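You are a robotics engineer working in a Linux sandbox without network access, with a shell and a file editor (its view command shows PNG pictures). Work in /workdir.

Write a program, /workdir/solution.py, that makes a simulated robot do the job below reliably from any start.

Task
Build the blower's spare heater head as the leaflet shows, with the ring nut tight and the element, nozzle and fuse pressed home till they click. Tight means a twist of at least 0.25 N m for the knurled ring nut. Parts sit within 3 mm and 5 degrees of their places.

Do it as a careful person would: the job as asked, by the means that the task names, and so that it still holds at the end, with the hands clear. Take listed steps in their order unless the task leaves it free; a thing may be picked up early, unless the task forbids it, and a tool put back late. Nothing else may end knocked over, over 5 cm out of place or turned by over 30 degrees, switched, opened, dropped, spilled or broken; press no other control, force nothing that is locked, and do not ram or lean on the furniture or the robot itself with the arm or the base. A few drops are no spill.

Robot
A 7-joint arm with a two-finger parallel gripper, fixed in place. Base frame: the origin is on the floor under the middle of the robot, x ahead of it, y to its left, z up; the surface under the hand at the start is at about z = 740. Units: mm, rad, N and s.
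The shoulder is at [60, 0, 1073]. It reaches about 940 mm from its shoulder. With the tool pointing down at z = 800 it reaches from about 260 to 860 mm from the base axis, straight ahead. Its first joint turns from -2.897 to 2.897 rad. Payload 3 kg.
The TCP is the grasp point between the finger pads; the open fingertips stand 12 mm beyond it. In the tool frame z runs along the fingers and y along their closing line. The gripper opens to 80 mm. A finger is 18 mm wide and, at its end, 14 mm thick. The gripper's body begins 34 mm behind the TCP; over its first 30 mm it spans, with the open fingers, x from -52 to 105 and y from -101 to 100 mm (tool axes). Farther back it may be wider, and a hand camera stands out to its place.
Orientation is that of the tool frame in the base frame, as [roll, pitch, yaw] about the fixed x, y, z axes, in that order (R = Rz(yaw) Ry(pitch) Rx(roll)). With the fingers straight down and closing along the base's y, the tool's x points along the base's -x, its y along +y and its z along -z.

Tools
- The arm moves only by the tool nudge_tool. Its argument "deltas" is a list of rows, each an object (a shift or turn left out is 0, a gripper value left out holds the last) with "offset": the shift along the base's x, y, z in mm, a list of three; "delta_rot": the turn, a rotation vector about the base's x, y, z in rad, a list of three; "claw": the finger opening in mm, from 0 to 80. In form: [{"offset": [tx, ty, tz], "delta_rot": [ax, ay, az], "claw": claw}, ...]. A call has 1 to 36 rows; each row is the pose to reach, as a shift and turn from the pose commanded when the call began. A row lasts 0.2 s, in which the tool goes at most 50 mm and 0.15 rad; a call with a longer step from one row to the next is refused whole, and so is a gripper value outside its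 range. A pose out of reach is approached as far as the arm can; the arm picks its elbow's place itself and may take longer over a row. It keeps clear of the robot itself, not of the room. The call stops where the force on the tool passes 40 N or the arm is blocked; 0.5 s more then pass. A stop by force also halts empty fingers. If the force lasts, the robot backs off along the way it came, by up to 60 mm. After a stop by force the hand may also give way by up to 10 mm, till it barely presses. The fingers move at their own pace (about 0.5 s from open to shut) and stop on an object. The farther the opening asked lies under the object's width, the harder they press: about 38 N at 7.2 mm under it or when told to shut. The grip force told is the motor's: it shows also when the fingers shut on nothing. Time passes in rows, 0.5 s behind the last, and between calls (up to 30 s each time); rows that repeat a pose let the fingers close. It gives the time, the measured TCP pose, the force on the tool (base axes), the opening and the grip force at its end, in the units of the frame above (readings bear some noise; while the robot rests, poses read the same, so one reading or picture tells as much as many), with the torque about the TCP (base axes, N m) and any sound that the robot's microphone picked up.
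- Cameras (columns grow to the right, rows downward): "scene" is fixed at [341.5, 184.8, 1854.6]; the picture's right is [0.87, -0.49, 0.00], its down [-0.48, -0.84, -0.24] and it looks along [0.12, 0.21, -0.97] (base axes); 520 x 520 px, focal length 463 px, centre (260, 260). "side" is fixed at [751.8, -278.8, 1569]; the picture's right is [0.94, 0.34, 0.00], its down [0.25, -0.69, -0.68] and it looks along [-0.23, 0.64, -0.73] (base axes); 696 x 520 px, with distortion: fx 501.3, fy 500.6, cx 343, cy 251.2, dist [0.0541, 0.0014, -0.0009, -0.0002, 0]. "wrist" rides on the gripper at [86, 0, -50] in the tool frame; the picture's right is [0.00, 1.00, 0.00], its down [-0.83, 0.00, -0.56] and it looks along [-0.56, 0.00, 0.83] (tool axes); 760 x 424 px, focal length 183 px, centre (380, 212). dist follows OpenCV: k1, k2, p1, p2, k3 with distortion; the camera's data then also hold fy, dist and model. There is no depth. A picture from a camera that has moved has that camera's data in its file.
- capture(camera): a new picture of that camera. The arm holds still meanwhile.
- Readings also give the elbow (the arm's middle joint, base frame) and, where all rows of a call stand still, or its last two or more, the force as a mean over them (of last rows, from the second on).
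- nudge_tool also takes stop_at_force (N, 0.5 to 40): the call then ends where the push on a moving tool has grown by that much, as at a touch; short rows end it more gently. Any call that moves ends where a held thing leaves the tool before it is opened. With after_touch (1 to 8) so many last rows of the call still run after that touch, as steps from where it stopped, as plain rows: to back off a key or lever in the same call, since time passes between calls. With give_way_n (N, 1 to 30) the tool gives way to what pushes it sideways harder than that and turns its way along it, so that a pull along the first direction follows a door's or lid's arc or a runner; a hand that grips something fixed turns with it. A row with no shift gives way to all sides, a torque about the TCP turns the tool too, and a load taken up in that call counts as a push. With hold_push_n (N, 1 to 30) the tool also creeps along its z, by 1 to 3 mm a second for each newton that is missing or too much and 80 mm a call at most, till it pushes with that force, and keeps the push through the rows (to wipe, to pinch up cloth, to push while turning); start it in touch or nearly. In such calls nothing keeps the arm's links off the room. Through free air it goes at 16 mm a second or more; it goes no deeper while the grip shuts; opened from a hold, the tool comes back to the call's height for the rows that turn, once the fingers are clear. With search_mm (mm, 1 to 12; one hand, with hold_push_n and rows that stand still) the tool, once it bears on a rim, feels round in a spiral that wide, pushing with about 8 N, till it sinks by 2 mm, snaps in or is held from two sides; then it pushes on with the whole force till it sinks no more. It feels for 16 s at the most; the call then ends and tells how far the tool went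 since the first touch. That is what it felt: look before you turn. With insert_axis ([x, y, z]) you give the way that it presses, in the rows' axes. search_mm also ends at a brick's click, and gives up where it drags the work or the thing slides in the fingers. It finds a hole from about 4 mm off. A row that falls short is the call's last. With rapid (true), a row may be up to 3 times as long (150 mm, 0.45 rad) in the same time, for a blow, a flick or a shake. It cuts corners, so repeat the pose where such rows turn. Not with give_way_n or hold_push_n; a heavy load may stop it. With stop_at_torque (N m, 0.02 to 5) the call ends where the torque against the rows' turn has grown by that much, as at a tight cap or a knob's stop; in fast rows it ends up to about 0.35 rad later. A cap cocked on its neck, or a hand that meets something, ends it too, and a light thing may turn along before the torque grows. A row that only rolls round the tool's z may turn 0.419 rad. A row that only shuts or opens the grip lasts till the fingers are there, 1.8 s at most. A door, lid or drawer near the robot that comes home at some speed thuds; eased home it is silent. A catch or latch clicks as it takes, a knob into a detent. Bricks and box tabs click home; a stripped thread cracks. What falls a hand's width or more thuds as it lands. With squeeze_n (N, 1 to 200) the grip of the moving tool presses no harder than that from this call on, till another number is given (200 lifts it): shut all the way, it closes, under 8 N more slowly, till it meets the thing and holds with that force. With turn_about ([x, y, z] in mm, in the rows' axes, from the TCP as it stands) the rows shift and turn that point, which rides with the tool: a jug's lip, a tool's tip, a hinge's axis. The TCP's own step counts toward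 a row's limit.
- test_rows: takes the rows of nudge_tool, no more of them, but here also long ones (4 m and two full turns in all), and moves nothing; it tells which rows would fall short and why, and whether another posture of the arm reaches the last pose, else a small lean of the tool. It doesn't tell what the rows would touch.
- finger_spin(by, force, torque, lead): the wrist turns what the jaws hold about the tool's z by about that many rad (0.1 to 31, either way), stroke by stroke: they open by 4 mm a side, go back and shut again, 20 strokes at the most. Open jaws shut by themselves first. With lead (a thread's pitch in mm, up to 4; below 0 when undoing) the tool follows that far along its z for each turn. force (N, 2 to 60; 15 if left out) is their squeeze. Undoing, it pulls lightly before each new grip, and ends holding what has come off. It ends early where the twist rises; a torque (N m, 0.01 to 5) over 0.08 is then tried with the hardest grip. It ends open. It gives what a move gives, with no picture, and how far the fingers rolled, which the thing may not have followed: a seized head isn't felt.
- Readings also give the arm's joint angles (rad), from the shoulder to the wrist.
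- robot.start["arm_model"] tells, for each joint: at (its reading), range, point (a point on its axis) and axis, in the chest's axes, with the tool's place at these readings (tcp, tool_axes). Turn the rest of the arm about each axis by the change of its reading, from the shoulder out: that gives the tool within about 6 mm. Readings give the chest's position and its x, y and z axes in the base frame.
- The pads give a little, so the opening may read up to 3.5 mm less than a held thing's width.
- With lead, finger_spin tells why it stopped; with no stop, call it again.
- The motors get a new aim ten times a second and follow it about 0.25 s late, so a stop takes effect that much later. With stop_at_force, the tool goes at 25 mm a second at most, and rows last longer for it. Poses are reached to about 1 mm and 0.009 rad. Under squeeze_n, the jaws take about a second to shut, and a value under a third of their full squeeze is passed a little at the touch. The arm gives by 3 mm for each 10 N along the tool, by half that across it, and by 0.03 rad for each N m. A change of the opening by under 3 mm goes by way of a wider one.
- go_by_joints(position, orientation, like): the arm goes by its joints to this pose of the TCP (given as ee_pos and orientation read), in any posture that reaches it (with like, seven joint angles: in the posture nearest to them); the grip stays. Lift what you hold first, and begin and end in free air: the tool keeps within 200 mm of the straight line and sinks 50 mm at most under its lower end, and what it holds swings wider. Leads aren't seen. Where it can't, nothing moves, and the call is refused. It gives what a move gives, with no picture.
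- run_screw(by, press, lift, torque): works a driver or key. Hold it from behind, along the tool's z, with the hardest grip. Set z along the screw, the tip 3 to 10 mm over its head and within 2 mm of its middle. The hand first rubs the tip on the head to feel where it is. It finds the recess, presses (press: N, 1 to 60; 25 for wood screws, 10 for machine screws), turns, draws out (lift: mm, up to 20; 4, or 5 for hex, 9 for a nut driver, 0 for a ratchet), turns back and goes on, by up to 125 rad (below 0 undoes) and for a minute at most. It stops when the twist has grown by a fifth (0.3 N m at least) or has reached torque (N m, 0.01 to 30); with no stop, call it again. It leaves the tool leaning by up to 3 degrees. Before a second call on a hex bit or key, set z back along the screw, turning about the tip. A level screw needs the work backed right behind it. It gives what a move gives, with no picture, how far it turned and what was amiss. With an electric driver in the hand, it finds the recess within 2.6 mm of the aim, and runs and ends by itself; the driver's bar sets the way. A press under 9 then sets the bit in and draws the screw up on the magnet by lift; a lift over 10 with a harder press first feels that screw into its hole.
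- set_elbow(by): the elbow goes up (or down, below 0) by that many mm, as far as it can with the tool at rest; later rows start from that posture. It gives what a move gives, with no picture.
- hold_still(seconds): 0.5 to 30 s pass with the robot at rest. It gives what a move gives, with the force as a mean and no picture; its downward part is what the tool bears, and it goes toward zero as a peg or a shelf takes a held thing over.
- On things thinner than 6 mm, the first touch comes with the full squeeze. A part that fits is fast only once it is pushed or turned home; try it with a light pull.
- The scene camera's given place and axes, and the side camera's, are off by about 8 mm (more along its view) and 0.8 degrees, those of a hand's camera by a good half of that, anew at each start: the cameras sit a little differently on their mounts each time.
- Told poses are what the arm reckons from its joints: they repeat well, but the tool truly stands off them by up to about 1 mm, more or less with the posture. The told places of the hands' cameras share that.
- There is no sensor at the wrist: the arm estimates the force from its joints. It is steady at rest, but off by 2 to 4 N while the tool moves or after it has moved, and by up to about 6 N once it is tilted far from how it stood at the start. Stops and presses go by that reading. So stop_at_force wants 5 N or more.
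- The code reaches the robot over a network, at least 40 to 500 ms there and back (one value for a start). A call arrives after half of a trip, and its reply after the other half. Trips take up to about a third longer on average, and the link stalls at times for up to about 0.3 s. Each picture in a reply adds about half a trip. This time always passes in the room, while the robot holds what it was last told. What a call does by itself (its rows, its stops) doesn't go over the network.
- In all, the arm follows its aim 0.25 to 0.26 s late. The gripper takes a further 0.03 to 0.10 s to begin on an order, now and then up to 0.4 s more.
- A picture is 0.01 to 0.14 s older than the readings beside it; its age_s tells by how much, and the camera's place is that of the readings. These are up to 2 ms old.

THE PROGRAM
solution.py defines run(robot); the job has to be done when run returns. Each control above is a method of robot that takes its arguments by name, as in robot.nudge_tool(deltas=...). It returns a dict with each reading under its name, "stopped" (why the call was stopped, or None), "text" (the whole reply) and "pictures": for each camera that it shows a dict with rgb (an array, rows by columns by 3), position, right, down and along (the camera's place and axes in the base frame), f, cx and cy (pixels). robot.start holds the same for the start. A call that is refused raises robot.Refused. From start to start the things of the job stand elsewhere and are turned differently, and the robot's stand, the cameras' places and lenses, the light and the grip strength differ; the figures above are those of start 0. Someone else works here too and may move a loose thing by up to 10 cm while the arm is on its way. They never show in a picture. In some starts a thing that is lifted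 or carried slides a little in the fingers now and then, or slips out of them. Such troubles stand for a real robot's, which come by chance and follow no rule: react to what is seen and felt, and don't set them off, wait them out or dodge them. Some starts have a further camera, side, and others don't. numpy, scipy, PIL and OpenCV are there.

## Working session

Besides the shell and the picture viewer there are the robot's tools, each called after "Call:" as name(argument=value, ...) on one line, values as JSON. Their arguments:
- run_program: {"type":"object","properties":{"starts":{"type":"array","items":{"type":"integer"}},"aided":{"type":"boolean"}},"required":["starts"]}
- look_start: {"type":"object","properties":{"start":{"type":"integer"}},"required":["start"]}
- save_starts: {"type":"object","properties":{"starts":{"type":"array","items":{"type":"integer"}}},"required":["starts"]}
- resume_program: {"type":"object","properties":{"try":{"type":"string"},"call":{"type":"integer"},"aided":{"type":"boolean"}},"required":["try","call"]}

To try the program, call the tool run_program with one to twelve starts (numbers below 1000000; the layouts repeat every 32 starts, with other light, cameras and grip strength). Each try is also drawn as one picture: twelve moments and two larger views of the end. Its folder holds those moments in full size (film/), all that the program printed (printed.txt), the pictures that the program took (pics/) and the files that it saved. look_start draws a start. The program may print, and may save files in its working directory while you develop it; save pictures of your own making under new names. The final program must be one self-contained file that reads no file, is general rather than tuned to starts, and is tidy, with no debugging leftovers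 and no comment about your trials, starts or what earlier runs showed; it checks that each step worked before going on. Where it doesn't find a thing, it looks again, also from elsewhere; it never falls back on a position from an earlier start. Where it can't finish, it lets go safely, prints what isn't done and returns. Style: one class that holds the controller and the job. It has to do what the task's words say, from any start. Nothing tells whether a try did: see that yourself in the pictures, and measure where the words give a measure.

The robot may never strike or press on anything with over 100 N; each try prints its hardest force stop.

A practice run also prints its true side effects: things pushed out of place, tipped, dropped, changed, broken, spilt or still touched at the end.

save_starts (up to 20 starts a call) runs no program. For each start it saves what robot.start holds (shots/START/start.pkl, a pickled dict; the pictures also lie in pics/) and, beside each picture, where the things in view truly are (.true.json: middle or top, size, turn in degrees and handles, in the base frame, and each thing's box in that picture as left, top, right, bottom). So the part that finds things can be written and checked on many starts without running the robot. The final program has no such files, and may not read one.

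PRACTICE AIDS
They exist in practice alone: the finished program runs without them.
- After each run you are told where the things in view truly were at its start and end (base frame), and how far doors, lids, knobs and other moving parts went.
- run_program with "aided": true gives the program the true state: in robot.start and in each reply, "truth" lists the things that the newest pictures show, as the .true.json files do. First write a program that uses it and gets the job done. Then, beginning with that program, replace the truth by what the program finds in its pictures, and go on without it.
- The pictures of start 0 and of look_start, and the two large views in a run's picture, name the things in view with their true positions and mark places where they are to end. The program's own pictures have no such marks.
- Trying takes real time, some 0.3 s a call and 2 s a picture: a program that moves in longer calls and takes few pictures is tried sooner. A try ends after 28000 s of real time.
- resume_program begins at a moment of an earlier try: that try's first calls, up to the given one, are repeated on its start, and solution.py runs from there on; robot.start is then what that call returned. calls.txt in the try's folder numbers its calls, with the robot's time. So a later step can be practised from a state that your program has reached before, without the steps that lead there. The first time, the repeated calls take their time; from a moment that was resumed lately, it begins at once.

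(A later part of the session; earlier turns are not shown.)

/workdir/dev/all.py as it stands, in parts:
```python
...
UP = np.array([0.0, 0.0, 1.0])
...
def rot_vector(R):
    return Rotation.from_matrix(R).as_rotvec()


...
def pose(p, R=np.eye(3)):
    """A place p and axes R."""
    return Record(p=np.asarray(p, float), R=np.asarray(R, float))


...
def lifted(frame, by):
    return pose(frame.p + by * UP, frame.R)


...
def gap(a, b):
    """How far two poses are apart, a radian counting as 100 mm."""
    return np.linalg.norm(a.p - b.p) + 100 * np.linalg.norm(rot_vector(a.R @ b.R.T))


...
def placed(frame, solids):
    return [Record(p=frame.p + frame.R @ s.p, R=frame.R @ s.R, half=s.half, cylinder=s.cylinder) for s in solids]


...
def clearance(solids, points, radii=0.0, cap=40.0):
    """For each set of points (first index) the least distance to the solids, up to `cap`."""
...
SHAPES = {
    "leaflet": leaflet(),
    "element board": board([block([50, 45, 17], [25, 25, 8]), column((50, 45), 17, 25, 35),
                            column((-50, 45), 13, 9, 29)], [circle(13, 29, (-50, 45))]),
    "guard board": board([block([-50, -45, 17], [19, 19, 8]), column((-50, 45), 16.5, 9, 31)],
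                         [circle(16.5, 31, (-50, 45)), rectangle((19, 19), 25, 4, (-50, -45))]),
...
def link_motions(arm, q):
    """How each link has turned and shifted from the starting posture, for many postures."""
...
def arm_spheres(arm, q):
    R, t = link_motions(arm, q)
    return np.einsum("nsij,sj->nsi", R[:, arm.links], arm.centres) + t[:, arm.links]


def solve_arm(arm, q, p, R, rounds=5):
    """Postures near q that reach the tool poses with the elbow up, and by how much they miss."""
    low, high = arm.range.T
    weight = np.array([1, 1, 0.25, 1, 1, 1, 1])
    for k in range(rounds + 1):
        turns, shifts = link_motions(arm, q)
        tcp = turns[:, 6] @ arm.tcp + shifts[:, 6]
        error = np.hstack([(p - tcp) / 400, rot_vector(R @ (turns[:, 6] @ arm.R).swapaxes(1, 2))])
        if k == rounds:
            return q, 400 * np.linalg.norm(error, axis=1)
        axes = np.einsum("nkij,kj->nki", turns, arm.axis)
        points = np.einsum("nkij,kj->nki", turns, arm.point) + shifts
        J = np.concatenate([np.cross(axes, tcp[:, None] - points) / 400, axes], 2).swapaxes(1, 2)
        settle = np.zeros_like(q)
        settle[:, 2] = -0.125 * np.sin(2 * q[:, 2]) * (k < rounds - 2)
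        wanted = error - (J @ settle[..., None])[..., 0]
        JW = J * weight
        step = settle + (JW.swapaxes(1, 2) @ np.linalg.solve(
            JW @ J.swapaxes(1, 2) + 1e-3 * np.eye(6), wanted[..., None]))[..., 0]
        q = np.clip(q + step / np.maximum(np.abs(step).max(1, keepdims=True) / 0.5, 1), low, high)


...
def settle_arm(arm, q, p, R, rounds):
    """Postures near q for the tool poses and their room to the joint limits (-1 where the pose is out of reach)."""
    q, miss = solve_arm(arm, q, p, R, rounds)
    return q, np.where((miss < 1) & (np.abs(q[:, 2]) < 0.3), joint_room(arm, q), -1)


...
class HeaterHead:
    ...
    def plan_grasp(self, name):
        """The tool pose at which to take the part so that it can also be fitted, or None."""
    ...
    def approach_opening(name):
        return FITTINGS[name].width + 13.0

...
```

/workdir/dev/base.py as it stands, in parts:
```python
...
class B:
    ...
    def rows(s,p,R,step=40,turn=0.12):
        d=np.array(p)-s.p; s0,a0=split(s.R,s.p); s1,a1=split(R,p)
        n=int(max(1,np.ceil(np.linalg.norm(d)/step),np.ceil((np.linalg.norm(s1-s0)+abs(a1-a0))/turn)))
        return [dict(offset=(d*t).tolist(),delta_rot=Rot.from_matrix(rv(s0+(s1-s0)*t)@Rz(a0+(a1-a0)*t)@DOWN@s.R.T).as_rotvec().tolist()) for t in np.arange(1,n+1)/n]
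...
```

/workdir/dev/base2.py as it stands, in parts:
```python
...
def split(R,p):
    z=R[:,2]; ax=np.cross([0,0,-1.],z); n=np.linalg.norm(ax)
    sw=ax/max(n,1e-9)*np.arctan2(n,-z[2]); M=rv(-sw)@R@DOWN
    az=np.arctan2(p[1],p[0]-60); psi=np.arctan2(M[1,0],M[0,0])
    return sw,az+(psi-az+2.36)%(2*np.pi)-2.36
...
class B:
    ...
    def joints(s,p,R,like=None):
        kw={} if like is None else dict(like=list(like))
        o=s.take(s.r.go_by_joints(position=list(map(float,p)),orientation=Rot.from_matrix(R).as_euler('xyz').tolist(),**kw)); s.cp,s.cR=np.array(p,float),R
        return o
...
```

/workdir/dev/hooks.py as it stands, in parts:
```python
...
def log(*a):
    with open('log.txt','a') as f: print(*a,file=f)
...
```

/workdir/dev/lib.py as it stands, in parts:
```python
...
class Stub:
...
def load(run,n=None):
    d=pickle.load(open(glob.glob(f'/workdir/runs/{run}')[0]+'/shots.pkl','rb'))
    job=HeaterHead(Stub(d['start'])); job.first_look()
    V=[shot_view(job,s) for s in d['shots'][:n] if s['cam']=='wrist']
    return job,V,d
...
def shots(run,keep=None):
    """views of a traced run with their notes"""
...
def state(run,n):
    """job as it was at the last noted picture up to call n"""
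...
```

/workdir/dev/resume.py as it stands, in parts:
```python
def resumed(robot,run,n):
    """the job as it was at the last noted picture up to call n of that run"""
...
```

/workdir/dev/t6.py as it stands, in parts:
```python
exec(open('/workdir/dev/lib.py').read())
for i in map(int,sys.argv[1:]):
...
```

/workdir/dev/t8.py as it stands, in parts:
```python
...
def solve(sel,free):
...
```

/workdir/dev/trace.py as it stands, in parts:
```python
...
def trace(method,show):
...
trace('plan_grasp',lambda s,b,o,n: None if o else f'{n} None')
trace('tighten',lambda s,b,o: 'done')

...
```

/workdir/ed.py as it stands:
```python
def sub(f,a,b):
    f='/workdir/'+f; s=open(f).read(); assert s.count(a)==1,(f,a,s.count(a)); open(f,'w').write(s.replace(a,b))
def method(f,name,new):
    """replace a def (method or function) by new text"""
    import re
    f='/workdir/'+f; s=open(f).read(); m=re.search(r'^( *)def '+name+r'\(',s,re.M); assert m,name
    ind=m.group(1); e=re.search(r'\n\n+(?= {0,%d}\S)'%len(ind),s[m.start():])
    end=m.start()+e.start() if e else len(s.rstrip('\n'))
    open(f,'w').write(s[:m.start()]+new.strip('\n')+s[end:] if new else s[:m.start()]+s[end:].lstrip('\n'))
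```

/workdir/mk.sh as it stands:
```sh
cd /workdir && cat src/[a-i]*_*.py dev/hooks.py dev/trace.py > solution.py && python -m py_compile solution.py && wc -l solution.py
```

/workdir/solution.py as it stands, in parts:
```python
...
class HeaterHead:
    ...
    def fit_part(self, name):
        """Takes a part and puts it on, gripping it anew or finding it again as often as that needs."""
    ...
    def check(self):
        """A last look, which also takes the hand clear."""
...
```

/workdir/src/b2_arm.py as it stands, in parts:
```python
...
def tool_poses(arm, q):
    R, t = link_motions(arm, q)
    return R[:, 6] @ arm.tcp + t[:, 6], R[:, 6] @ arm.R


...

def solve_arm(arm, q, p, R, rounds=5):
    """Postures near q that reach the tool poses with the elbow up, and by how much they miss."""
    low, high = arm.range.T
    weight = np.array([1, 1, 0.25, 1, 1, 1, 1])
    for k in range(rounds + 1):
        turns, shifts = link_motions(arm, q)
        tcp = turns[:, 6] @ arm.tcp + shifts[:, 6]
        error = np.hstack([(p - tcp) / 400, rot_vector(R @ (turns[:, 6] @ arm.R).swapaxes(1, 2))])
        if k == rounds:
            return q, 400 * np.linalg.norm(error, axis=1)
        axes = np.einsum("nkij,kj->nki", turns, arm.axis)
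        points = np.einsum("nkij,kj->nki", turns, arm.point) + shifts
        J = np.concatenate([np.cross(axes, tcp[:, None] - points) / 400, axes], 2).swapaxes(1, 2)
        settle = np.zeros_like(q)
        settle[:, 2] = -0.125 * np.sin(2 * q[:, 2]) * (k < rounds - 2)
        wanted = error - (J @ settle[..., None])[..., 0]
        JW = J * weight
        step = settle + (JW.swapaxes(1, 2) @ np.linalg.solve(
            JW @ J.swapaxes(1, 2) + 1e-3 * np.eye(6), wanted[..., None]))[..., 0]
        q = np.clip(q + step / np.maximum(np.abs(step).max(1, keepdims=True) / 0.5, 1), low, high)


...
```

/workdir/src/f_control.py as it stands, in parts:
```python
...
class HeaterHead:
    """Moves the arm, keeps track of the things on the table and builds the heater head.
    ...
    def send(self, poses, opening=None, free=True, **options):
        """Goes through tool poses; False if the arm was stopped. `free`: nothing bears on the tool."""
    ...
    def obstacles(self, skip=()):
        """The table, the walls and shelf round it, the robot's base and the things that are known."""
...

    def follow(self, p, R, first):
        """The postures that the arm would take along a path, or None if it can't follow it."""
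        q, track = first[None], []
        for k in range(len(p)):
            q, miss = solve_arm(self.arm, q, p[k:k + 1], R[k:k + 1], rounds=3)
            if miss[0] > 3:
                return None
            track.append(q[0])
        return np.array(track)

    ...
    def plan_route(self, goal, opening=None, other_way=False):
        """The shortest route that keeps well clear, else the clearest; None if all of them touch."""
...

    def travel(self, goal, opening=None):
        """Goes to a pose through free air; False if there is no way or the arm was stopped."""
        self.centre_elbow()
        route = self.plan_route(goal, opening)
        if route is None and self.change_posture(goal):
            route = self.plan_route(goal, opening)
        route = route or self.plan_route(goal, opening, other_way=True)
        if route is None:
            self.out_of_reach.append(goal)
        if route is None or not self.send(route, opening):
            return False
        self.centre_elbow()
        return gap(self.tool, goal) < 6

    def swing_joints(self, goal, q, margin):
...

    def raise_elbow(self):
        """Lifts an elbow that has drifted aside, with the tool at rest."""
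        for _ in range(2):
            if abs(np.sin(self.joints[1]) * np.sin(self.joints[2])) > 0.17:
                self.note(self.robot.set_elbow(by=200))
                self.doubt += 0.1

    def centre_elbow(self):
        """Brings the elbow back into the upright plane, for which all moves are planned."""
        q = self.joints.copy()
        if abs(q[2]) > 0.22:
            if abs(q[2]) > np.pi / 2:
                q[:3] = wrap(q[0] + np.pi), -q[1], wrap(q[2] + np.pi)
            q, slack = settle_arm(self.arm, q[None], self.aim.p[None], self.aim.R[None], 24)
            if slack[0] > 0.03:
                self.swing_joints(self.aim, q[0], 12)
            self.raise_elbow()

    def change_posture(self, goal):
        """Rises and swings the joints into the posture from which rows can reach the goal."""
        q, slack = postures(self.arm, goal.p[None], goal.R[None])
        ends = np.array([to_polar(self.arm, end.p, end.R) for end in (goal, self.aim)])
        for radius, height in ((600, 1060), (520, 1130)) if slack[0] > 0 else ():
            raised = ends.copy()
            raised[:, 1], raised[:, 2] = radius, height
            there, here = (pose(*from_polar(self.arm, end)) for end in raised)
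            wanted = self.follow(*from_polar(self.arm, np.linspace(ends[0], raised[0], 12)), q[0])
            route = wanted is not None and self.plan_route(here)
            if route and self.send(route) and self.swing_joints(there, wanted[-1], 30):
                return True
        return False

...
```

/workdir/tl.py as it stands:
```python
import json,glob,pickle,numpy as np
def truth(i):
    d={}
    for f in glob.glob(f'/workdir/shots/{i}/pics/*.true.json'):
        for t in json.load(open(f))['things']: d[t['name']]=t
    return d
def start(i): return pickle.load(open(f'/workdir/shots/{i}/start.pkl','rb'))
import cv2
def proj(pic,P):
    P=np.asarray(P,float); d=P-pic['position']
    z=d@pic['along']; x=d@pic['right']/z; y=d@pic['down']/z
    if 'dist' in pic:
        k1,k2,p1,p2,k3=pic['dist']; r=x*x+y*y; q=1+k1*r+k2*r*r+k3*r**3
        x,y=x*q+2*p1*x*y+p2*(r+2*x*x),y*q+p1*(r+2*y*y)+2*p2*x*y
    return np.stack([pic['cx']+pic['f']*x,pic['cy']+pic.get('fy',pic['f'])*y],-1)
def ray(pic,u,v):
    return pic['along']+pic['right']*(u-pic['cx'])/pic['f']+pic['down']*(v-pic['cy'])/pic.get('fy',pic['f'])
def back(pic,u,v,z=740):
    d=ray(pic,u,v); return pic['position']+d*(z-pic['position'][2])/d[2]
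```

```bash
cd /workdir; for s in 138 140; do echo == $s; grep -E 'heard|search|take \w+ |insert |set_down|lower|loss|poke|FAILED|shove|handling|confirm False|left the tool' runs/047_start$s/log.txt | grep -v measure_grip | cut -c1-170; done
```

```text
== 138
  45   99.4 take element True c0.1 w25.4 q[ 0.18  0.41  0.11  1.98 -0.06  0.76 -0.51]
   >> 62 125.2 ['heard: snap']
  68  131.1 insert element True c1
  84  156.9 take sleeve True c0.8 w32.8 q[ 0.51  0.75  0.08  1.53  0.4   0.79 -1.54]
 101  186.9 insert sleeve True c1
 111  205.6 confirm False disc [690.3 -99.8 745.4] y0.0 t0.0 d[0. 0. 0.] sup 0.07/66 
 111  205.6 take disc False c0.3 w45.0 q[-0.14  0.78  0.01  1.55 -0.15  1.15 -0.3 ]
 129  241.9 search disc [ 702.9 -175.   746.7] y-1.5 t0.0 
 145  271.7 take disc True c0.0 w30.4 q[-0.41  0.71  0.16  1.73 -0.16  0.71 -0.69]
 159  292.0 insert disc True c1
 175  319.5 take guard True c0.0 w42.8 q[-0.56  0.1   0.14  2.47 -0.04  0.57 -0.91]
   >> 190 346.4 ['heard: pop', "stopped in row 4: the force on the tool changed by as much as was asked; the commanded pose now lies on the row's line, as far along as th
 201  365.8 insert guard True c0
   >> 211 378.9 ['heard: snap']
 213  382.6 poke element c1
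 231  416.6 take nut True c0.0 w56.6 q[-0.65  0.58 -0.04  2.   -0.54  1.32 -0.4 ]
 258  462.7 insert nut False c1
   >> 374 703.9 ['stopped in row 7: the held thing left the tool; the commanded pose is now the measured one']
 377  706.5 note_loss nozzle at [ 648.1 -178.2  795.3]
 377  706.5 take nozzle False c0.3 w58.8 q[-0.24  0.75 -0.02  1.66 -0.18  1.05 -0.37]
 386  723.4 search nozzle [ 616.4 -183.5  765.5] y1.5 t0.0 
 402  754.0 take nozzle True c0.3 w45.8 q[-0.3   0.63  0.02  1.78 -0.13  1.06 -0.23]
   >> 426 786.1 ['heard: snap']
 432  792.2 insert nozzle True c2
 448  824.0 take fuse True c0.3 w15.2 q[-0.61  1.04 -0.04  1.18 -1.09  0.92 -1.2 ]
   >> 464 853.1 ['heard: snap']
 470  859.4 insert fuse True c3
== 140
  43   98.7 take element True c0.2 w25.6 q[ 0.85  0.96 -0.2   1.04  0.18  1.17  0.03]
   >> 60 126.2 ['heard: snap']
  66  132.5 insert element True c1
  81  157.6 take sleeve True c0.0 w32.6 q[ 0.79  0.48 -0.03  1.96  0.02  0.7  -0.82]
  98  188.9 insert sleeve True c1
 114  216.7 take disc True c0.0 w31.0 q[ 0.46  0.52  0.21  2.1  -0.19  0.54 -0.75]
 127  236.4 insert disc True c1
 143  265.3 take guard True c0.3 w43.8 q[ 0.1  -0.12  0.05  2.7  -0.37  0.82 -0.62]
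 165  307.8 insert guard True c1
   >> 180 337.8 ['stopped in row 10: the held thing left the tool; the commanded pose is now the measured one']
 183  340.6 note_loss nut at [496.7  69.9 810.5]
 183  340.6 take nut False c0.0 w70.1 q[ 0.39  0.48  0.01  2.2  -0.72  1.19 -0.4 ]
 193  361.4 search nut [501.   74.3 750.1] y0.0 t0.0 
 209  395.0 take nut True c0.0 w56.0 q[ 0.46  0.5  -0.05  2.15 -0.65  1.23 -0.41]
 234  438.7 insert nut False c1
 344  683.9 take nozzle True c0.4 w45.8 q[-0.34  1.15  0.11  0.94 -0.5   0.93 -1.83]
   >> 370 721.3 ['heard: snap']
 376  727.5 insert nozzle True c2
 392  758.0 take fuse True c0.1 w15.0 q[-0.29  0.65 -0.01  1.76 -0.02  1.6  -0.04]
   >> 409 796.2 ['heard: snap']
 415  802.5 insert fuse True c3
```

```bash
cd /workdir; grep -n -B14 -A12 leant runs/047_start143/log.txt | grep -v measure_grip | cut -c1-230; grep -E 'plan_strokes|raise_elbow|swing' runs/047_start143/log.txt | cut -c1-200
```

```text
193- 369  695.1 line_up [551.23 -77.8  740.4 ] q[-0.37 -0.04  0.21  2.34  0.01  0.84 -0.94]
194- 371  698.9 sink True to 207.1 foot [ -0.57  -0.24 207.07] off [-0.71 -0.06] lag [-0.7 -0.1  0.1] c1
195- 372  700.7 sink True to 203.1 foot [  0.03  -0.34 203.17] off [-0.11 -0.16] lag [-0.5 -0.2  0.2] c1
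196- 373  702.5 sink True to 199.2 foot [  0.43  -0.14 198.67] off [0.29 0.04] lag [-0.1 -0.  -0.3] c1
197- 374  704.3 sink True to 194.7 foot [  0.43  -0.34 194.87] off [ 0.29 -0.16] lag [-0.  -0.2 -0.1] c1
198- 375  705.8 sink True to 192.5 foot [  0.03  -0.64 192.67] off [-0.11 -0.46] lag [-0.3 -0.6  0. ] c1
199- 375  705.8 feed True
200-   >> 390 721.2 ['heard: snap']
201- 391  722.2 press True z 942.0 foot [  0.17  -0.75 180.67] c2
202- 396  727.0 confirm True housing [538.1 -65.3 778.4] y104.0 t0.0 d[ 0.34  0.22 -0.  ] sup 0.62/137 
203- 396  727.0 confirm True nozzle [551.4 -78.1 947.4] y104.1 t0.0 d[ 0.31 -0.5   0.01] sup 0.71/93 
204- 396  727.0 insert nozzle True c2
205- 401  741.8 swing_joints True q[-0.36  1.06  0.01  1.03 -0.01  1.05 -1.96]
206- 403  742.9 inspect fuse [ 789.8 -300.9  760. ] y-1.5 t0.0 sup 0.58 
207:   >> 404 749.6 ['the forearm leant on something, up to 7 N']
208- 404  749.6 swing_joints False q[ 0.11  1.02 -0.64  1.51 -0.78  0.22 -1.44]
209:   >> 405 750.9 ['out of reach, approached as far as the arm can: row 1', 'the forearm leant on something, up to 7 N']
210-   >> 406 752.1 ['out of reach, approached as far as the arm can: row 1']
211- 406  752.1 raise_elbow -0.64 -> q[-0.22  0.91 -0.19  1.45 -1.31  0.44 -1.22]
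212- 408  753.2 confirm True fuse [ 789.2 -300.8  760. ] y-1.5 t0.0 d[-0.62  0.03 -0.  ] sup 0.52/62 
214- 414  762.8 take fuse True c0.2 w14.8 q[-0.21  0.91 -0.2   1.45 -1.31  0.43 -1.21]
216- 417  773.8 confirm True housing [537.9 -65.2 778.4] y104.1 t0.0 d[-0.18  0.09  0.01] sup 0.64/57 
217- 417  773.8 line_up [536.39 -18.15 740.41] q[ 0.08  0.24  0.07  2.48 -1.56  0.81 -0.56]
218- 419  777.6 sink True to 55.5 foot [ 0.41 -0.39 55.61] off [ 0.41 -0.39] lag [ 0.4 -0.3 -0.3] c2
219- 420  779.4 sink True to 51.6 foot [-0.   -0.26 52.11] off [-0.   -0.26] lag [ 0.2 -0.4  0.2] c2
220- 421  781.3 sink True to 48.1 foot [ 0.11 -0.09 47.61] off [ 0.11 -0.09] lag [ 0.3 -0.3 -0.3] c2
221- 422  782.9 sink True to 43.6 foot [ 0.2  -0.26 43.71] off [ 0.2  -0.26] lag [ 0.4 -0.5 -0.2] c2
   2    6.2 swing_joints True q[ 0.71  0.17  0.08  1.87 -0.12  1.33 -0.39]
   6   11.6 swing_joints True q[ 0.3  -0.18 -0.01  2.3  -0.1   1.25 -0.38]
  10   17.2 swing_joints True q[-0.33 -0.1  -0.01  2.2  -0.1   1.26 -0.38]
  14   23.6 swing_joints True q[-0.77  0.37 -0.    1.58 -0.1   1.41 -0.41]
  18   32.1 swing_joints True q[-0.56  0.46  0.    1.54 -0.2   0.96 -2.34]
  25   41.6 swing_joints True q[ 0.07  0.07  0.14  2.1  -0.24  0.8  -2.28]
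  29   47.1 swing_joints True q[ 0.59  0.3  -0.01  1.78 -0.2   0.88 -2.32]
  31   48.2 plan_strokes 0 5.63 4.15
  36   87.4 swing_joints True q[ 0.51  0.45 -0.    1.86  0.    0.83  0.1 ]
  49  107.9 swing_joints True q[ 0.09  0.05 -0.25  2.39  0.02  0.7  -1.2 ]
  72  138.4 swing_joints True q[-0.13  0.06 -0.03  2.39  0.    0.69 -1.19]
  74  142.7 swing_joints True q[ 0.39  0.27 -0.01  2.26  0.01  0.61 -1.97]
  78  149.7 swing_joints True q[ 0.35  0.33  0.    2.17 -0.    0.64  0.1 ]
 111  204.9 swing_joints True q[ 0.19  0.46 -0.01  2.25 -0.    0.44  0.1 ]
 174  311.0 swing_joints True q[-0.63  0.51 -0.02  2.09  0.02  0.55  0.08]
 178  318.3 swing_joints True q[-0.62  0.41  0.02  2.27 -0.02  0.46 -1.93]
 183  331.5 swing_joints True q[-0.92  0.61 -0.01  1.98  1.05  1.24  0.3 ]
 187  338.8 swing_joints True q[-0.64  0.51 -0.02  2.09  0.02  0.54  0.08]
 191  346.1 swing_joints True q[-0.62  0.41  0.02  2.26 -0.02  0.47 -1.93]
 195  355.5 swing_joints True q[-0.69  0.21  0.    2.09  0.22  1.02  0.73]
 208  381.6 swing_joints True q[-0.8   0.5  -0.03  2.13  0.03  0.52  0.07]
 250  453.9 plan_strokes 0 5.63 4.15
 263  489.6 raise_elbow 0.20 -> q[-0.47  1.09  0.2   1.24  0.27  2.09  0.38]
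 269  501.3 raise_elbow 0.21 -> q[-0.47  1.09  0.21  1.24  0.26  2.08  0.39]
 275  512.7 raise_elbow 0.23 -> q[-0.48  1.09  0.23  1.24  0.25  2.08  0.39]
 281  523.8 raise_elbow 0.24 -> q[-0.49  1.09  0.24  1.24  0.24  2.08  0.4 ]
 287  535.1 raise_elbow 0.25 -> q[-0.5   1.09  0.25  1.24  0.24  2.08  0.41]
 293  546.3 raise_elbow 0.26 -> q[-0.51  1.09  0.26  1.24  0.23  2.08  0.41]
 299  557.8 raise_elbow 0.27 -> q[-0.51  1.09  0.27  1.24  0.22  2.07  0.41]
 304  568.3 raise_elbow 0.29 -> q[-0.38  1.08  0.08  1.23  0.33  2.11  0.33]
 350  664.0 swing_joints True q[-0.57  0.56 -0.01  1.87  0.    0.7  -1.97]
 354  671.3 swing_joints True q[-0.61  0.66 -0.02  1.7   0.01  0.78  0.09]
 358  678.5 swing_joints True q[-0.63  0.62  0.01  1.83 -0.01  0.69 -1.39]
 401  741.8 swing_joints True q[-0.36  1.06  0.01  1.03 -0.01  1.05 -1.96]
 404  749.6 swing_joints False q[ 0.11  1.02 -0.64  1.51 -0.78  0.22 -1.44]
 406  752.1 raise_elbow -0.64 -> q[-0.22  0.91 -0.19  1.45 -1.31  0.44 -1.22]
```

View /workdir/runs/047_start143/film.png

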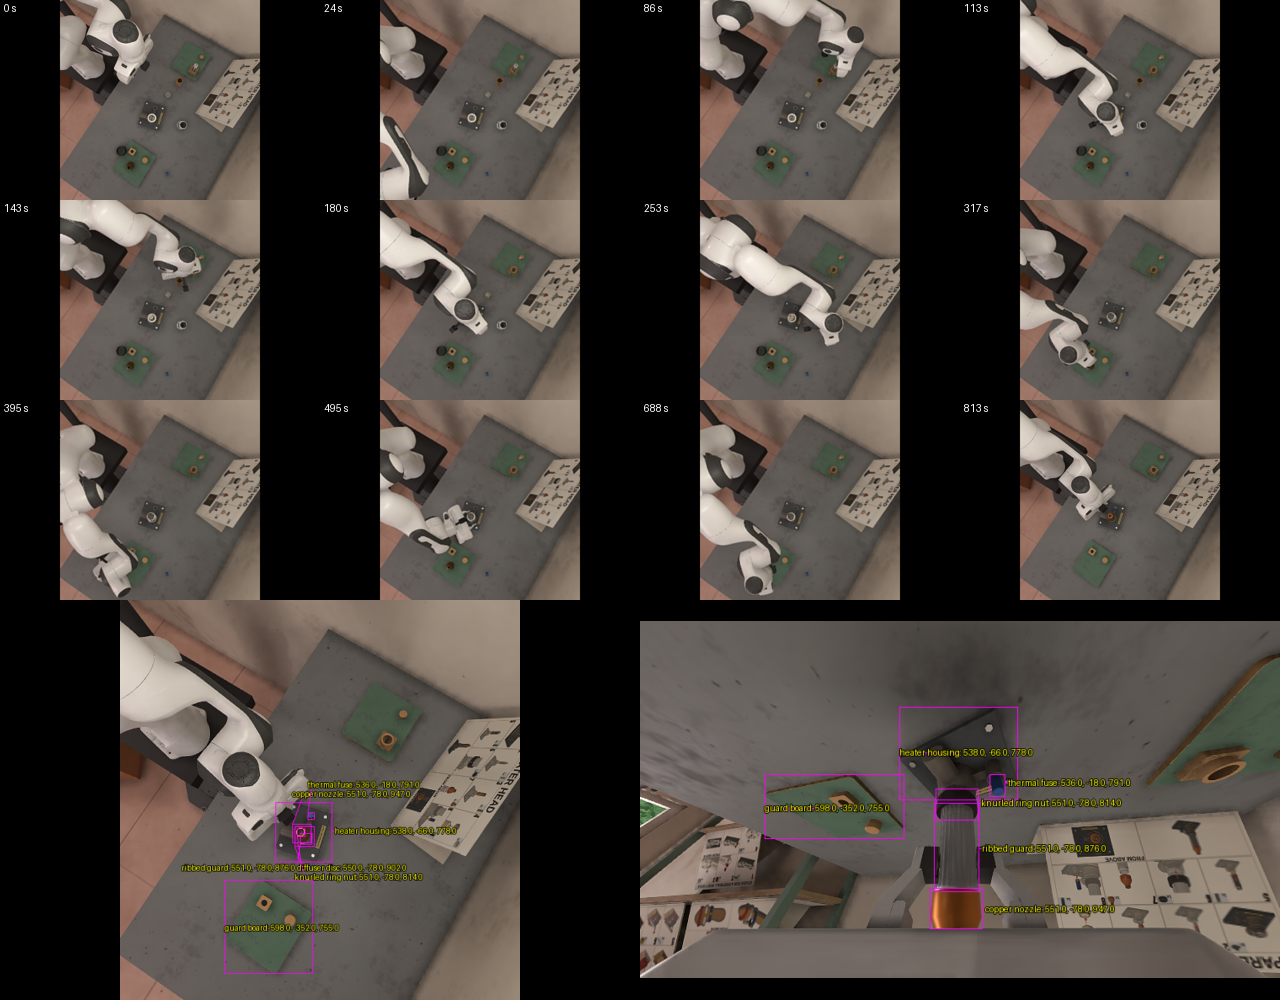

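```bash
cd /workdir; cat > dev/t60.py <<'E'
exec(open('/workdir/dev/lib.py').read())
job=state('047_start143',403); job.joints=np.array([-0.36,1.06,0.01,1.03,-0.01,1.05,-1.96])
print(job.arm.range.T)
g=job.plan_grasp('fuse'); goal=lifted(g.tool,60)
route=job.plan_route(goal,job.approach_opening('fuse'))
p,R=np.array([r.p for r in route]),np.array([r.R for r in route])
q=job.follow(p,R,job.joints); print(len(route),'planned',q[-1])
real=np.array([[0.11,1.02,-0.64,1.51,-0.78,0.22,-1.44]])
for name in job.things:
    S=placed(job.things[name],SHAPES[name].solids)
    print(name,clearance(S,arm_spheres(job.arm,q),job.arm.radii,cap=200.).min().round(),clearance(S,arm_spheres(job.arm,real),job.arm.radii,cap=200.).round())
def plain(arm,q,p,R,L=1000,damp=1e-4,w=np.ones(7),rounds=4):
    for k in range(rounds):
        turns,shifts=link_motions(arm,q); tcp=turns[:,6]@arm.tcp+shifts[:,6]
        e=np.hstack([(p-tcp)/L,rot_vector(R@(turns[:,6]@arm.R).swapaxes(1,2))])
        axes=np.einsum("nkij,kj->nki",turns,arm.axis); pts=np.einsum("nkij,kj->nki",turns,arm.point)+shifts
        J=np.concatenate([np.cross(axes,tcp[:,None]-pts)/L,axes],2).swapaxes(1,2); JW=J*w
        q=np.clip(q+(JW.swapaxes(1,2)@np.linalg.solve(JW@J.swapaxes(1,2)+damp*np.eye(6),e[...,None]))[...,0],*arm.range.T)
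    return q
x=job.joints[None]
for k in range(len(p)):
    x=plain(job.arm,x,p[k:k+1],R[k:k+1]); print(k,p[k].round(),q[k],x[0])
E
python dev/t60.py
```

```text
[[-2.86 -1.73 -2.86  0.1  -2.86 -0.58 -3.65]
 [ 2.86  1.73  2.86  3.04  2.86  3.12  2.08]]
20 planned [-0.31  0.9  -0.07  1.44 -1.41  0.5  -1.19]
leaflet 200.0 [200.]
element board 200.0 [200.]
guard board 135.0 [126.]
housing 92.0 [68.]
fuse 125.0 [124.]
element 55.0 [24.]
sleeve 52.0 [29.]
disc 49.0 [19.]
guard 36.0 [-4.]
nut 83.0 [59.]
nozzle 29.0 [-11.]
0 [ 789. -272.  859.] [-0.36  1.01  0.01  1.03 -0.01  1.1  -1.96] [-0.36  1.01  0.01  1.03 -0.01  1.1  -1.96]
1 [ 789. -272.  890.] [-0.36  0.97  0.01  1.03 -0.01  1.14 -1.96] [-0.36  0.97  0.01  1.03 -0.01  1.14 -1.96]
2 [ 789. -272.  920.] [-0.36  0.94  0.01  1.01 -0.01  1.19 -1.96] [-0.36  0.94  0.01  1.01 -0.01  1.19 -1.96]
3 [ 789. -272.  920.] [-0.36  0.94  0.    1.01 -0.01  1.19 -1.97] [-0.36  0.94  0.01  1.01 -0.01  1.19 -1.96]
4 [ 789. -274.  920.] [-0.35  0.88 -0.    1.13 -0.05  1.08 -1.98] [-0.34  0.88 -0.01  1.13 -0.05  1.08 -1.98]
5 [ 789. -277.  920.] [-0.33  0.84 -0.01  1.22 -0.11  0.97 -1.98] [-0.32  0.84 -0.03  1.22 -0.1   0.97 -1.98]
6 [ 789. -280.  920.] [-0.32  0.81 -0.02  1.3  -0.18  0.87 -1.97] [-0.3   0.81 -0.06  1.3  -0.15  0.86 -1.98]
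7 [ 789. -282.  920.] [-0.31  0.78 -0.03  1.36 -0.26  0.78 -1.94] [-0.27  0.79 -0.09  1.36 -0.21  0.77 -1.97]
8 [ 790. -285.  920.] [-0.3   0.77 -0.05  1.41 -0.36  0.69 -1.9 ] [-0.24  0.77 -0.13  1.42 -0.27  0.68 -1.95]
9 [ 790. -288.  920.] [-0.29  0.75 -0.06  1.46 -0.47  0.62 -1.85] [-0.2   0.76 -0.18  1.47 -0.35  0.6  -1.91]
10 [ 790. -290.  920.] [-0.28  0.74 -0.08  1.49 -0.6   0.56 -1.78] [-0.15  0.76 -0.24  1.5  -0.43  0.52 -1.87]
11 [ 790. -293.  920.] [-0.27  0.74 -0.1   1.51 -0.74  0.52 -1.69] [-0.1   0.76 -0.32  1.53 -0.51  0.46 -1.81]
12 [ 790. -296.  920.] [-0.26  0.74 -0.12  1.52 -0.89  0.49 -1.59] [-0.04  0.77 -0.4   1.56 -0.6   0.4  -1.74]
13 [ 790. -298.  920.] [-0.25  0.74 -0.14  1.53 -1.06  0.48 -1.48] [ 0.03  0.8  -0.5   1.57 -0.69  0.34 -1.66]
14 [ 790. -301.  920.] [-0.24  0.75 -0.15  1.53 -1.22  0.49 -1.37] [ 0.11  0.83 -0.6   1.58 -0.78  0.3  -1.56]
15 [ 790. -301.  920.] [-0.26  0.74 -0.12  1.53 -1.24  0.5  -1.36] [ 0.11  0.83 -0.6   1.58 -0.78  0.3  -1.56]
16 [ 790. -301.  892.] [-0.28  0.8  -0.1   1.5  -1.3   0.5  -1.3 ] [ 0.11  0.89 -0.61  1.56 -0.78  0.27 -1.52]
17 [ 790. -301.  864.] [-0.29  0.85 -0.09  1.48 -1.35  0.5  -1.25] [ 0.11  0.96 -0.63  1.54 -0.79  0.24 -1.47]
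18 [ 790. -301.  836.] [-0.3   0.91 -0.08  1.44 -1.4   0.49 -1.2 ] [ 0.11  1.02 -0.64  1.51 -0.79  0.22 -1.43]
19 [ 790. -301.  836.] [-0.31  0.9  -0.07  1.44 -1.41  0.5  -1.19] [ 0.11  1.02 -0.64  1.51 -0.79  0.22 -1.43]
```

```bash
cd /workdir; python - <<'E'
from ed import *
sub('src/b2_arm.py','''def solve_arm(arm, q, p, R, rounds=5):
    """Postures near q that reach the tool poses with the elbow up, and by how much they miss."""
    low, high = arm.range.T
    weight = np.array([1, 1, 0.25, 1, 1, 1, 1])
''','''def solve_arm(arm, q, p, R, rounds=5, drifting=False):
    """Postures near q that reach the tool poses with the elbow up, and by how much they miss.

    With `drifting` the elbow goes wherever the joints move least, as it does when the arm follows rows.
    """
    low, high = arm.range.T
    weight = np.array([1, 1, 1 if drifting else 0.25, 1, 1, 1, 1])
''')
sub('src/b2_arm.py','''* (k < rounds - 2)
''','''* (k < rounds - 2 and not drifting)
''')
E
cat > dev/t61.py <<'E'
exec(open('/workdir/dev/lib.py').read())
import re
for run in sorted(glob.glob('/workdir/runs/04[37]_*')):
    d=pickle.load(open(run+'/shots.pkl','rb')); job=HeaterHead(Stub(d['start'])); S=[s for s in d['shots'] if 'notes' in s]
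    for l in open(run+'/log.txt'):
        m=re.match(r' *(\d+) +[\d.]+ (take \w+|line_up).* q\[(.*)\]',l)
        if not m: continue
        n=int(m[1]); q=np.array(m[3].split(),float)[None]; N=[s for s in S if s['n']<=n][-1]['notes'][-1]
        job.things={k:pose(*f) for k,f in N['things'].items()}; job.table=pose(*N['table'])
        p,R=tool_poses(job.arm,q); low=p-60*UP
        a,_=solve_arm(job.arm,q,low,R,6,True); b,_=solve_arm(job.arm,q,low,R,24)
        ra,rb=(clearance(job.obstacles(),arm_spheres(job.arm,x),job.arm.radii,cap=100.)[0] for x in (a,b))
        if ra<25: print(run[-12:],n,m[2],q[0,1:3],f'{ra:.0f} vs {rb:.0f}')
E
python dev/t61.py
```

```text
043_start111 373 take fuse [ 0.92 -0.27] 22 vs 36
043_start114 83 take sleeve [ 1.17 -0.13] 22 vs 29
043_start116 367 take fuse [ 0.82 -0.07] 20 vs 21
043_start116 370 line_up [1.02 0.08] 19 vs 19
043_start125 181 take nut [ 0.57 -0.04] 25 vs 25
047_start138 84 take sleeve [0.75 0.08] 22 vs 18
047_start139 348 take nozzle [ 0.52 -0.15] 5 vs 15
047_start139 395 take fuse [ 0.33 -0.02] 22 vs 22
047_start141 199 take nut [ 0.81 -0.04] 20 vs 20
047_start142 396 take fuse [ 0.96 -0.11] 21 vs 21
047_start143 219 take nut [ 0.82 -0.07] 23 vs 23
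047_start143 414 take fuse [ 0.91 -0.2 ] 21 vs 29
047_start146 83 take sleeve [ 1.18 -0.16] 19 vs 26
```

```bash
cd /workdir; python - <<'E'
from ed import *
F='src/f_control.py'
sub(F,'''    def follow(self, p, R, first):
''','''    def follow(self, p, R, first, drifting=False):
''')
sub(F,'''R[k:k + 1], rounds=3)
''','''R[k:k + 1], 3, drifting)
''')
sub(F,'''    def travel(self, goal, opening=None):
''','''    def rows_before_drift(self, route):
        """How many rows of a route can be taken before the drifting elbow brings the arm near something."""
        p, R = np.array([row.p for row in route]), np.array([row.R for row in route])
        tracks = [self.follow(p, R, self.joints, drifting) for drifting in (False, True)]
        if any(track is None for track in tracks):
            return len(route) // 2
        planned, drifted = (clearance(self.obstacles(), arm_spheres(self.arm, q), self.arm.radii) for q in tracks)
        near = drifted < np.minimum(planned - 6, 24)
        return near.argmax() if near.any() else len(route)

    def ride(self, route, opening=None):
        """Follows a route, pausing where the elbow has to be brought back; False if the arm was stopped."""
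        while route:
            count = max(self.rows_before_drift(route), 2)
            if not self.send(route[:count], opening):
                return False
            self.centre_elbow()
            route = route[count:]
        return True

    def travel(self, goal, opening=None):
''')
sub(F,'''        if route is None or not self.send(route, opening):
            return False
        self.centre_elbow()
        return gap(self.tool, goal) < 6
''','''        return route is not None and self.ride(route, opening) and gap(self.tool, goal) < 6
''')
sub(F,'''            if route and self.send(route) and self.swing_joints''','''            if route and self.ride(route) and self.swing_joints''')
sub(F,'''    def raise_elbow(self):
''','''    def elbow_drift(self):
        """The sine of the angle by which the upper arm leans out of the upright plane."""
        return abs(np.sin(self.joints[1]) * np.sin(self.joints[2]))

    def raise_elbow(self):
''')
sub(F,'''            if abs(np.sin(self.joints[1]) * np.sin(self.joints[2])) > 0.17:
''','''            if self.elbow_drift() > 0.17:
''')
sub(F,'''        if abs(q[2]) > 0.22:
''','''        if abs(q[2]) > 0.22 or self.elbow_drift() > 0.06:
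''')
sub('dev/trace.py',"trace('tighten'","trace('rows_before_drift',lambda s,b,o,r: None if o==len(r) else f'{o} of {len(r)} q{s.joints}')\ntrace('tighten'")
E
cat > dev/t62.py <<'E'
exec(open('/workdir/dev/lib.py').read())
job=state('047_start143',403); job.joints=np.array([-0.36,1.06,0.01,1.03,-0.01,1.05,-1.96])
g=job.plan_grasp('fuse'); goal=lifted(g.tool,60)
route=job.plan_route(goal,job.approach_opening('fuse'))
while route:
    t=time.time(); n=max(job.rows_before_drift(route),2); t=time.time()-t
    p,R=np.array([r.p for r in route[:n]]),np.array([r.R for r in route[:n]])
    q=job.follow(p,R,job.joints,True); job.joints=q[-1]
    print(n,len(route),clearance(job.obstacles(),arm_spheres(job.arm,q),job.arm.radii).min().round(),q[-1],job.elbow_drift().round(2),f'{t:.2f}s')
    if job.elbow_drift()>.06: job.joints=settle_arm(job.arm,q[-1:],p[-1:],R[-1:],24)[0][0]
    route=route[n:]
E
python dev/t62.py; cat dev/resume.py; ls dev/w*.py | tail -3; grep -n '^40[0-5] ' runs/047_start143/calls.txt
```

```text
14 20 29.0 [ 0.03  0.8  -0.5   1.57 -0.69  0.34 -1.66] 0.34 0.06s
6 6 28.0 [-0.27  0.91 -0.12  1.44 -1.37  0.48 -1.2 ] 0.09 0.02s


def resumed(robot,run,n):
    """the job as it was at the last noted picture up to call n of that run"""
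    d=pickle.load(open(f'/workdir/runs/{run}/shots.pkl','rb'))
    spy=Spy(robot); now=spy.start; spy.start=d['start']; job=HeaterHead(spy); spy.n=n
    s=[s for s in d['shots'] if 'notes' in s and s['n']<=n][-1]; N=s['notes'][-1]; spy.truth=dict(s['truth'])
    job.things={k:pose(*f) for k,f in N['things'].items()}; job.fitted=list(N['fitted']); job.held=N['held']; job.grip=N['grip'] and pose(*N['grip']); job.mount=pose(*N['mount'])
    job.last_seen=dict(N.get('last_seen',{})); job.grip_width=s['width']
    if 'table' in N: job.table=pose(*N['table'])
    else:
        job.first_look(); V=[]
        for s in d['shots'][:8]:
            v=make_view(s['pic']); v.tool=pose(s['ee_pos'],Rotation.from_euler('xyz',s['orientation']).as_matrix()); v.free=hand_mask(v,job.mount,80.); mount_camera([v],job.mount); v.tone=table_tone(v,job.table_points(20.)); V.append(v)
        job.table=find_table(V,job.table.p,yaw_of(job.table)+np.radians(np.arange(-2,2.1,0.5)),30,4.0)
    job.rest(); job.aim=job.tool; job.opening=0.0 if job.held else job.width
    job.snaps=sum(FITTINGS[f].click>0 for f in job.fitted)
    return spy,job
dev/w5.py
dev/w6.py
dev/w7.py
400:400 740.3 s nudge_tool
401:401 741.8 s go_by_joints
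402:402 742.9 s hold_still
403:403 743.0 s capture
404:404 749.6 s nudge_tool
405:405 750.9 s set_elbow
```

```bash
cd /workdir; cat > dev/w8.py <<'E'


def run(robot):
    spy,job=resumed(robot,'047_start143',403)
    job.fit_part('fuse'); job.check(); print('ok')
E
sh mk.sh && cat dev/resume.py dev/w8.py >> solution.py
```

```text
2281 solution.py
```

Call:
resume_program(try="047_start143", call=403)

```text
start 143: the program ran to its end; ended at 828 s after 49 calls; force stops 0; side effects: none; picture: runs/048_start143/film.png
truly, at the start (base frame, mm): heater housing middle [538.0, -66.0, 778.0], turned 104.0 degrees; mica sleeve middle [574.0, 188.0, 785.0], turned 42.0 degrees; diffuser disc middle [555.0, 95.0, 746.0], turned -131.0 degrees; ribbed guard middle [718.0, -22.0, 800.0], turned 0.0 degrees; heating element middle [609.0, 306.0, 810.0], turned -90.0 degrees; knurled ring nut middle [497.0, -333.0, 757.0], turned -69.0 degrees; copper nozzle middle [588.0, -376.0, 775.0], turned -103.0 degrees; thermal fuse middle [790.0, -301.0, 760.0], turned 137.0 degrees
truly, at the end (base frame, mm): heater housing middle [538.0, -66.0, 778.0], turned 104.0 degrees; mica sleeve middle [551.0, -78.0, 849.0], turned 41.0 degrees; diffuser disc middle [551.0, -78.0, 902.0], turned -133.0 degrees; ribbed guard middle [552.0, -78.0, 876.0], turned -1.0 degrees; heating element middle [551.0, -78.0, 853.0], turned -76.0 degrees; knurled ring nut middle [551.0, -78.0, 814.0], turned -78.0 degrees; copper nozzle middle [552.0, -78.0, 947.0], turned -104.0 degrees; thermal fuse middle [536.0, -18.0, 791.0], turned 137.0 degrees; guard board middle [598.0, -352.0, 755.0], turned -90.0 degrees
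ok
```

```bash
cd /workdir; grep -v 'sink\|measure_grip' runs/048_start143/log.txt | cut -c1-170; sh mk.sh
```

```text
 409  753.3 swing_joints True q[-0.39  1.08 -0.01  0.99 -0.02  0.82  0.12]
 411  754.4 inspect fuse [ 789.9 -300.8  760.1] y-1.5 t0.0 sup 0.60 
 411  754.4 rows_before_drift 16 of 26 q[-0.39  1.08 -0.01  0.99 -0.02  0.82  0.12]
 413  760.7 swing_joints True q[-0.37  0.93 -0.02  1.38 -0.89  0.44 -0.78]
 415  764.5 swing_joints True q[-0.34  0.9  -0.02  1.44 -1.45  0.52 -1.19]
 417  765.6 confirm True fuse [ 789.9 -301.2  760.1] y-1.5 t0.0 d[-0.04 -0.4   0.  ] sup 0.59/63 
 423  775.0 take fuse True c0.2 w14.8 q[-0.33  0.9  -0.04  1.44 -1.43  0.51 -1.19]
 425  786.1 swing_joints True q[ 0.13  0.24  0.02  2.48 -1.55  0.81 -0.56]
 427  787.2 confirm True housing [537.9 -65.3 778.4] y104.1 t0.0 d[-0.12 -0.03  0.  ] sup 0.64/57 
 427  787.2 line_up [536.47 -18.26 740.4 ] q[ 0.13  0.24  0.02  2.48 -1.55  0.81 -0.56]
 434  800.0 feed True
   >> 439 805.2 ['heard: snap']
 440  806.2 press True z 807.0 foot [-0.04 -0.19 30.7 ] c3
 445  811.0 confirm True housing [537.8 -65.2 778.4] y104.1 t0.0 d[-0.11  0.09  0.01] sup 0.60/90 
 445  811.0 confirm True fuse [536.  -17.7 791.4] y104.1 t0.0 d[-0.51  0.57  0.  ] sup 0.58/36 
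 445  811.0 insert fuse True c3
 447  817.7 swing_joints True q[-0.13 -0.13 -0.03  2.75 -0.48  0.37 -1.98]
 452  827.4 inspect housing [538.3 -65.7 778.6] y103.7 t0.0 sup 0.54 
 452  827.4 height_of nut 63.4
 452  827.4 height_of nozzle 180.7
 452  827.4 height_of fuse 30.7
2281 solution.py
```

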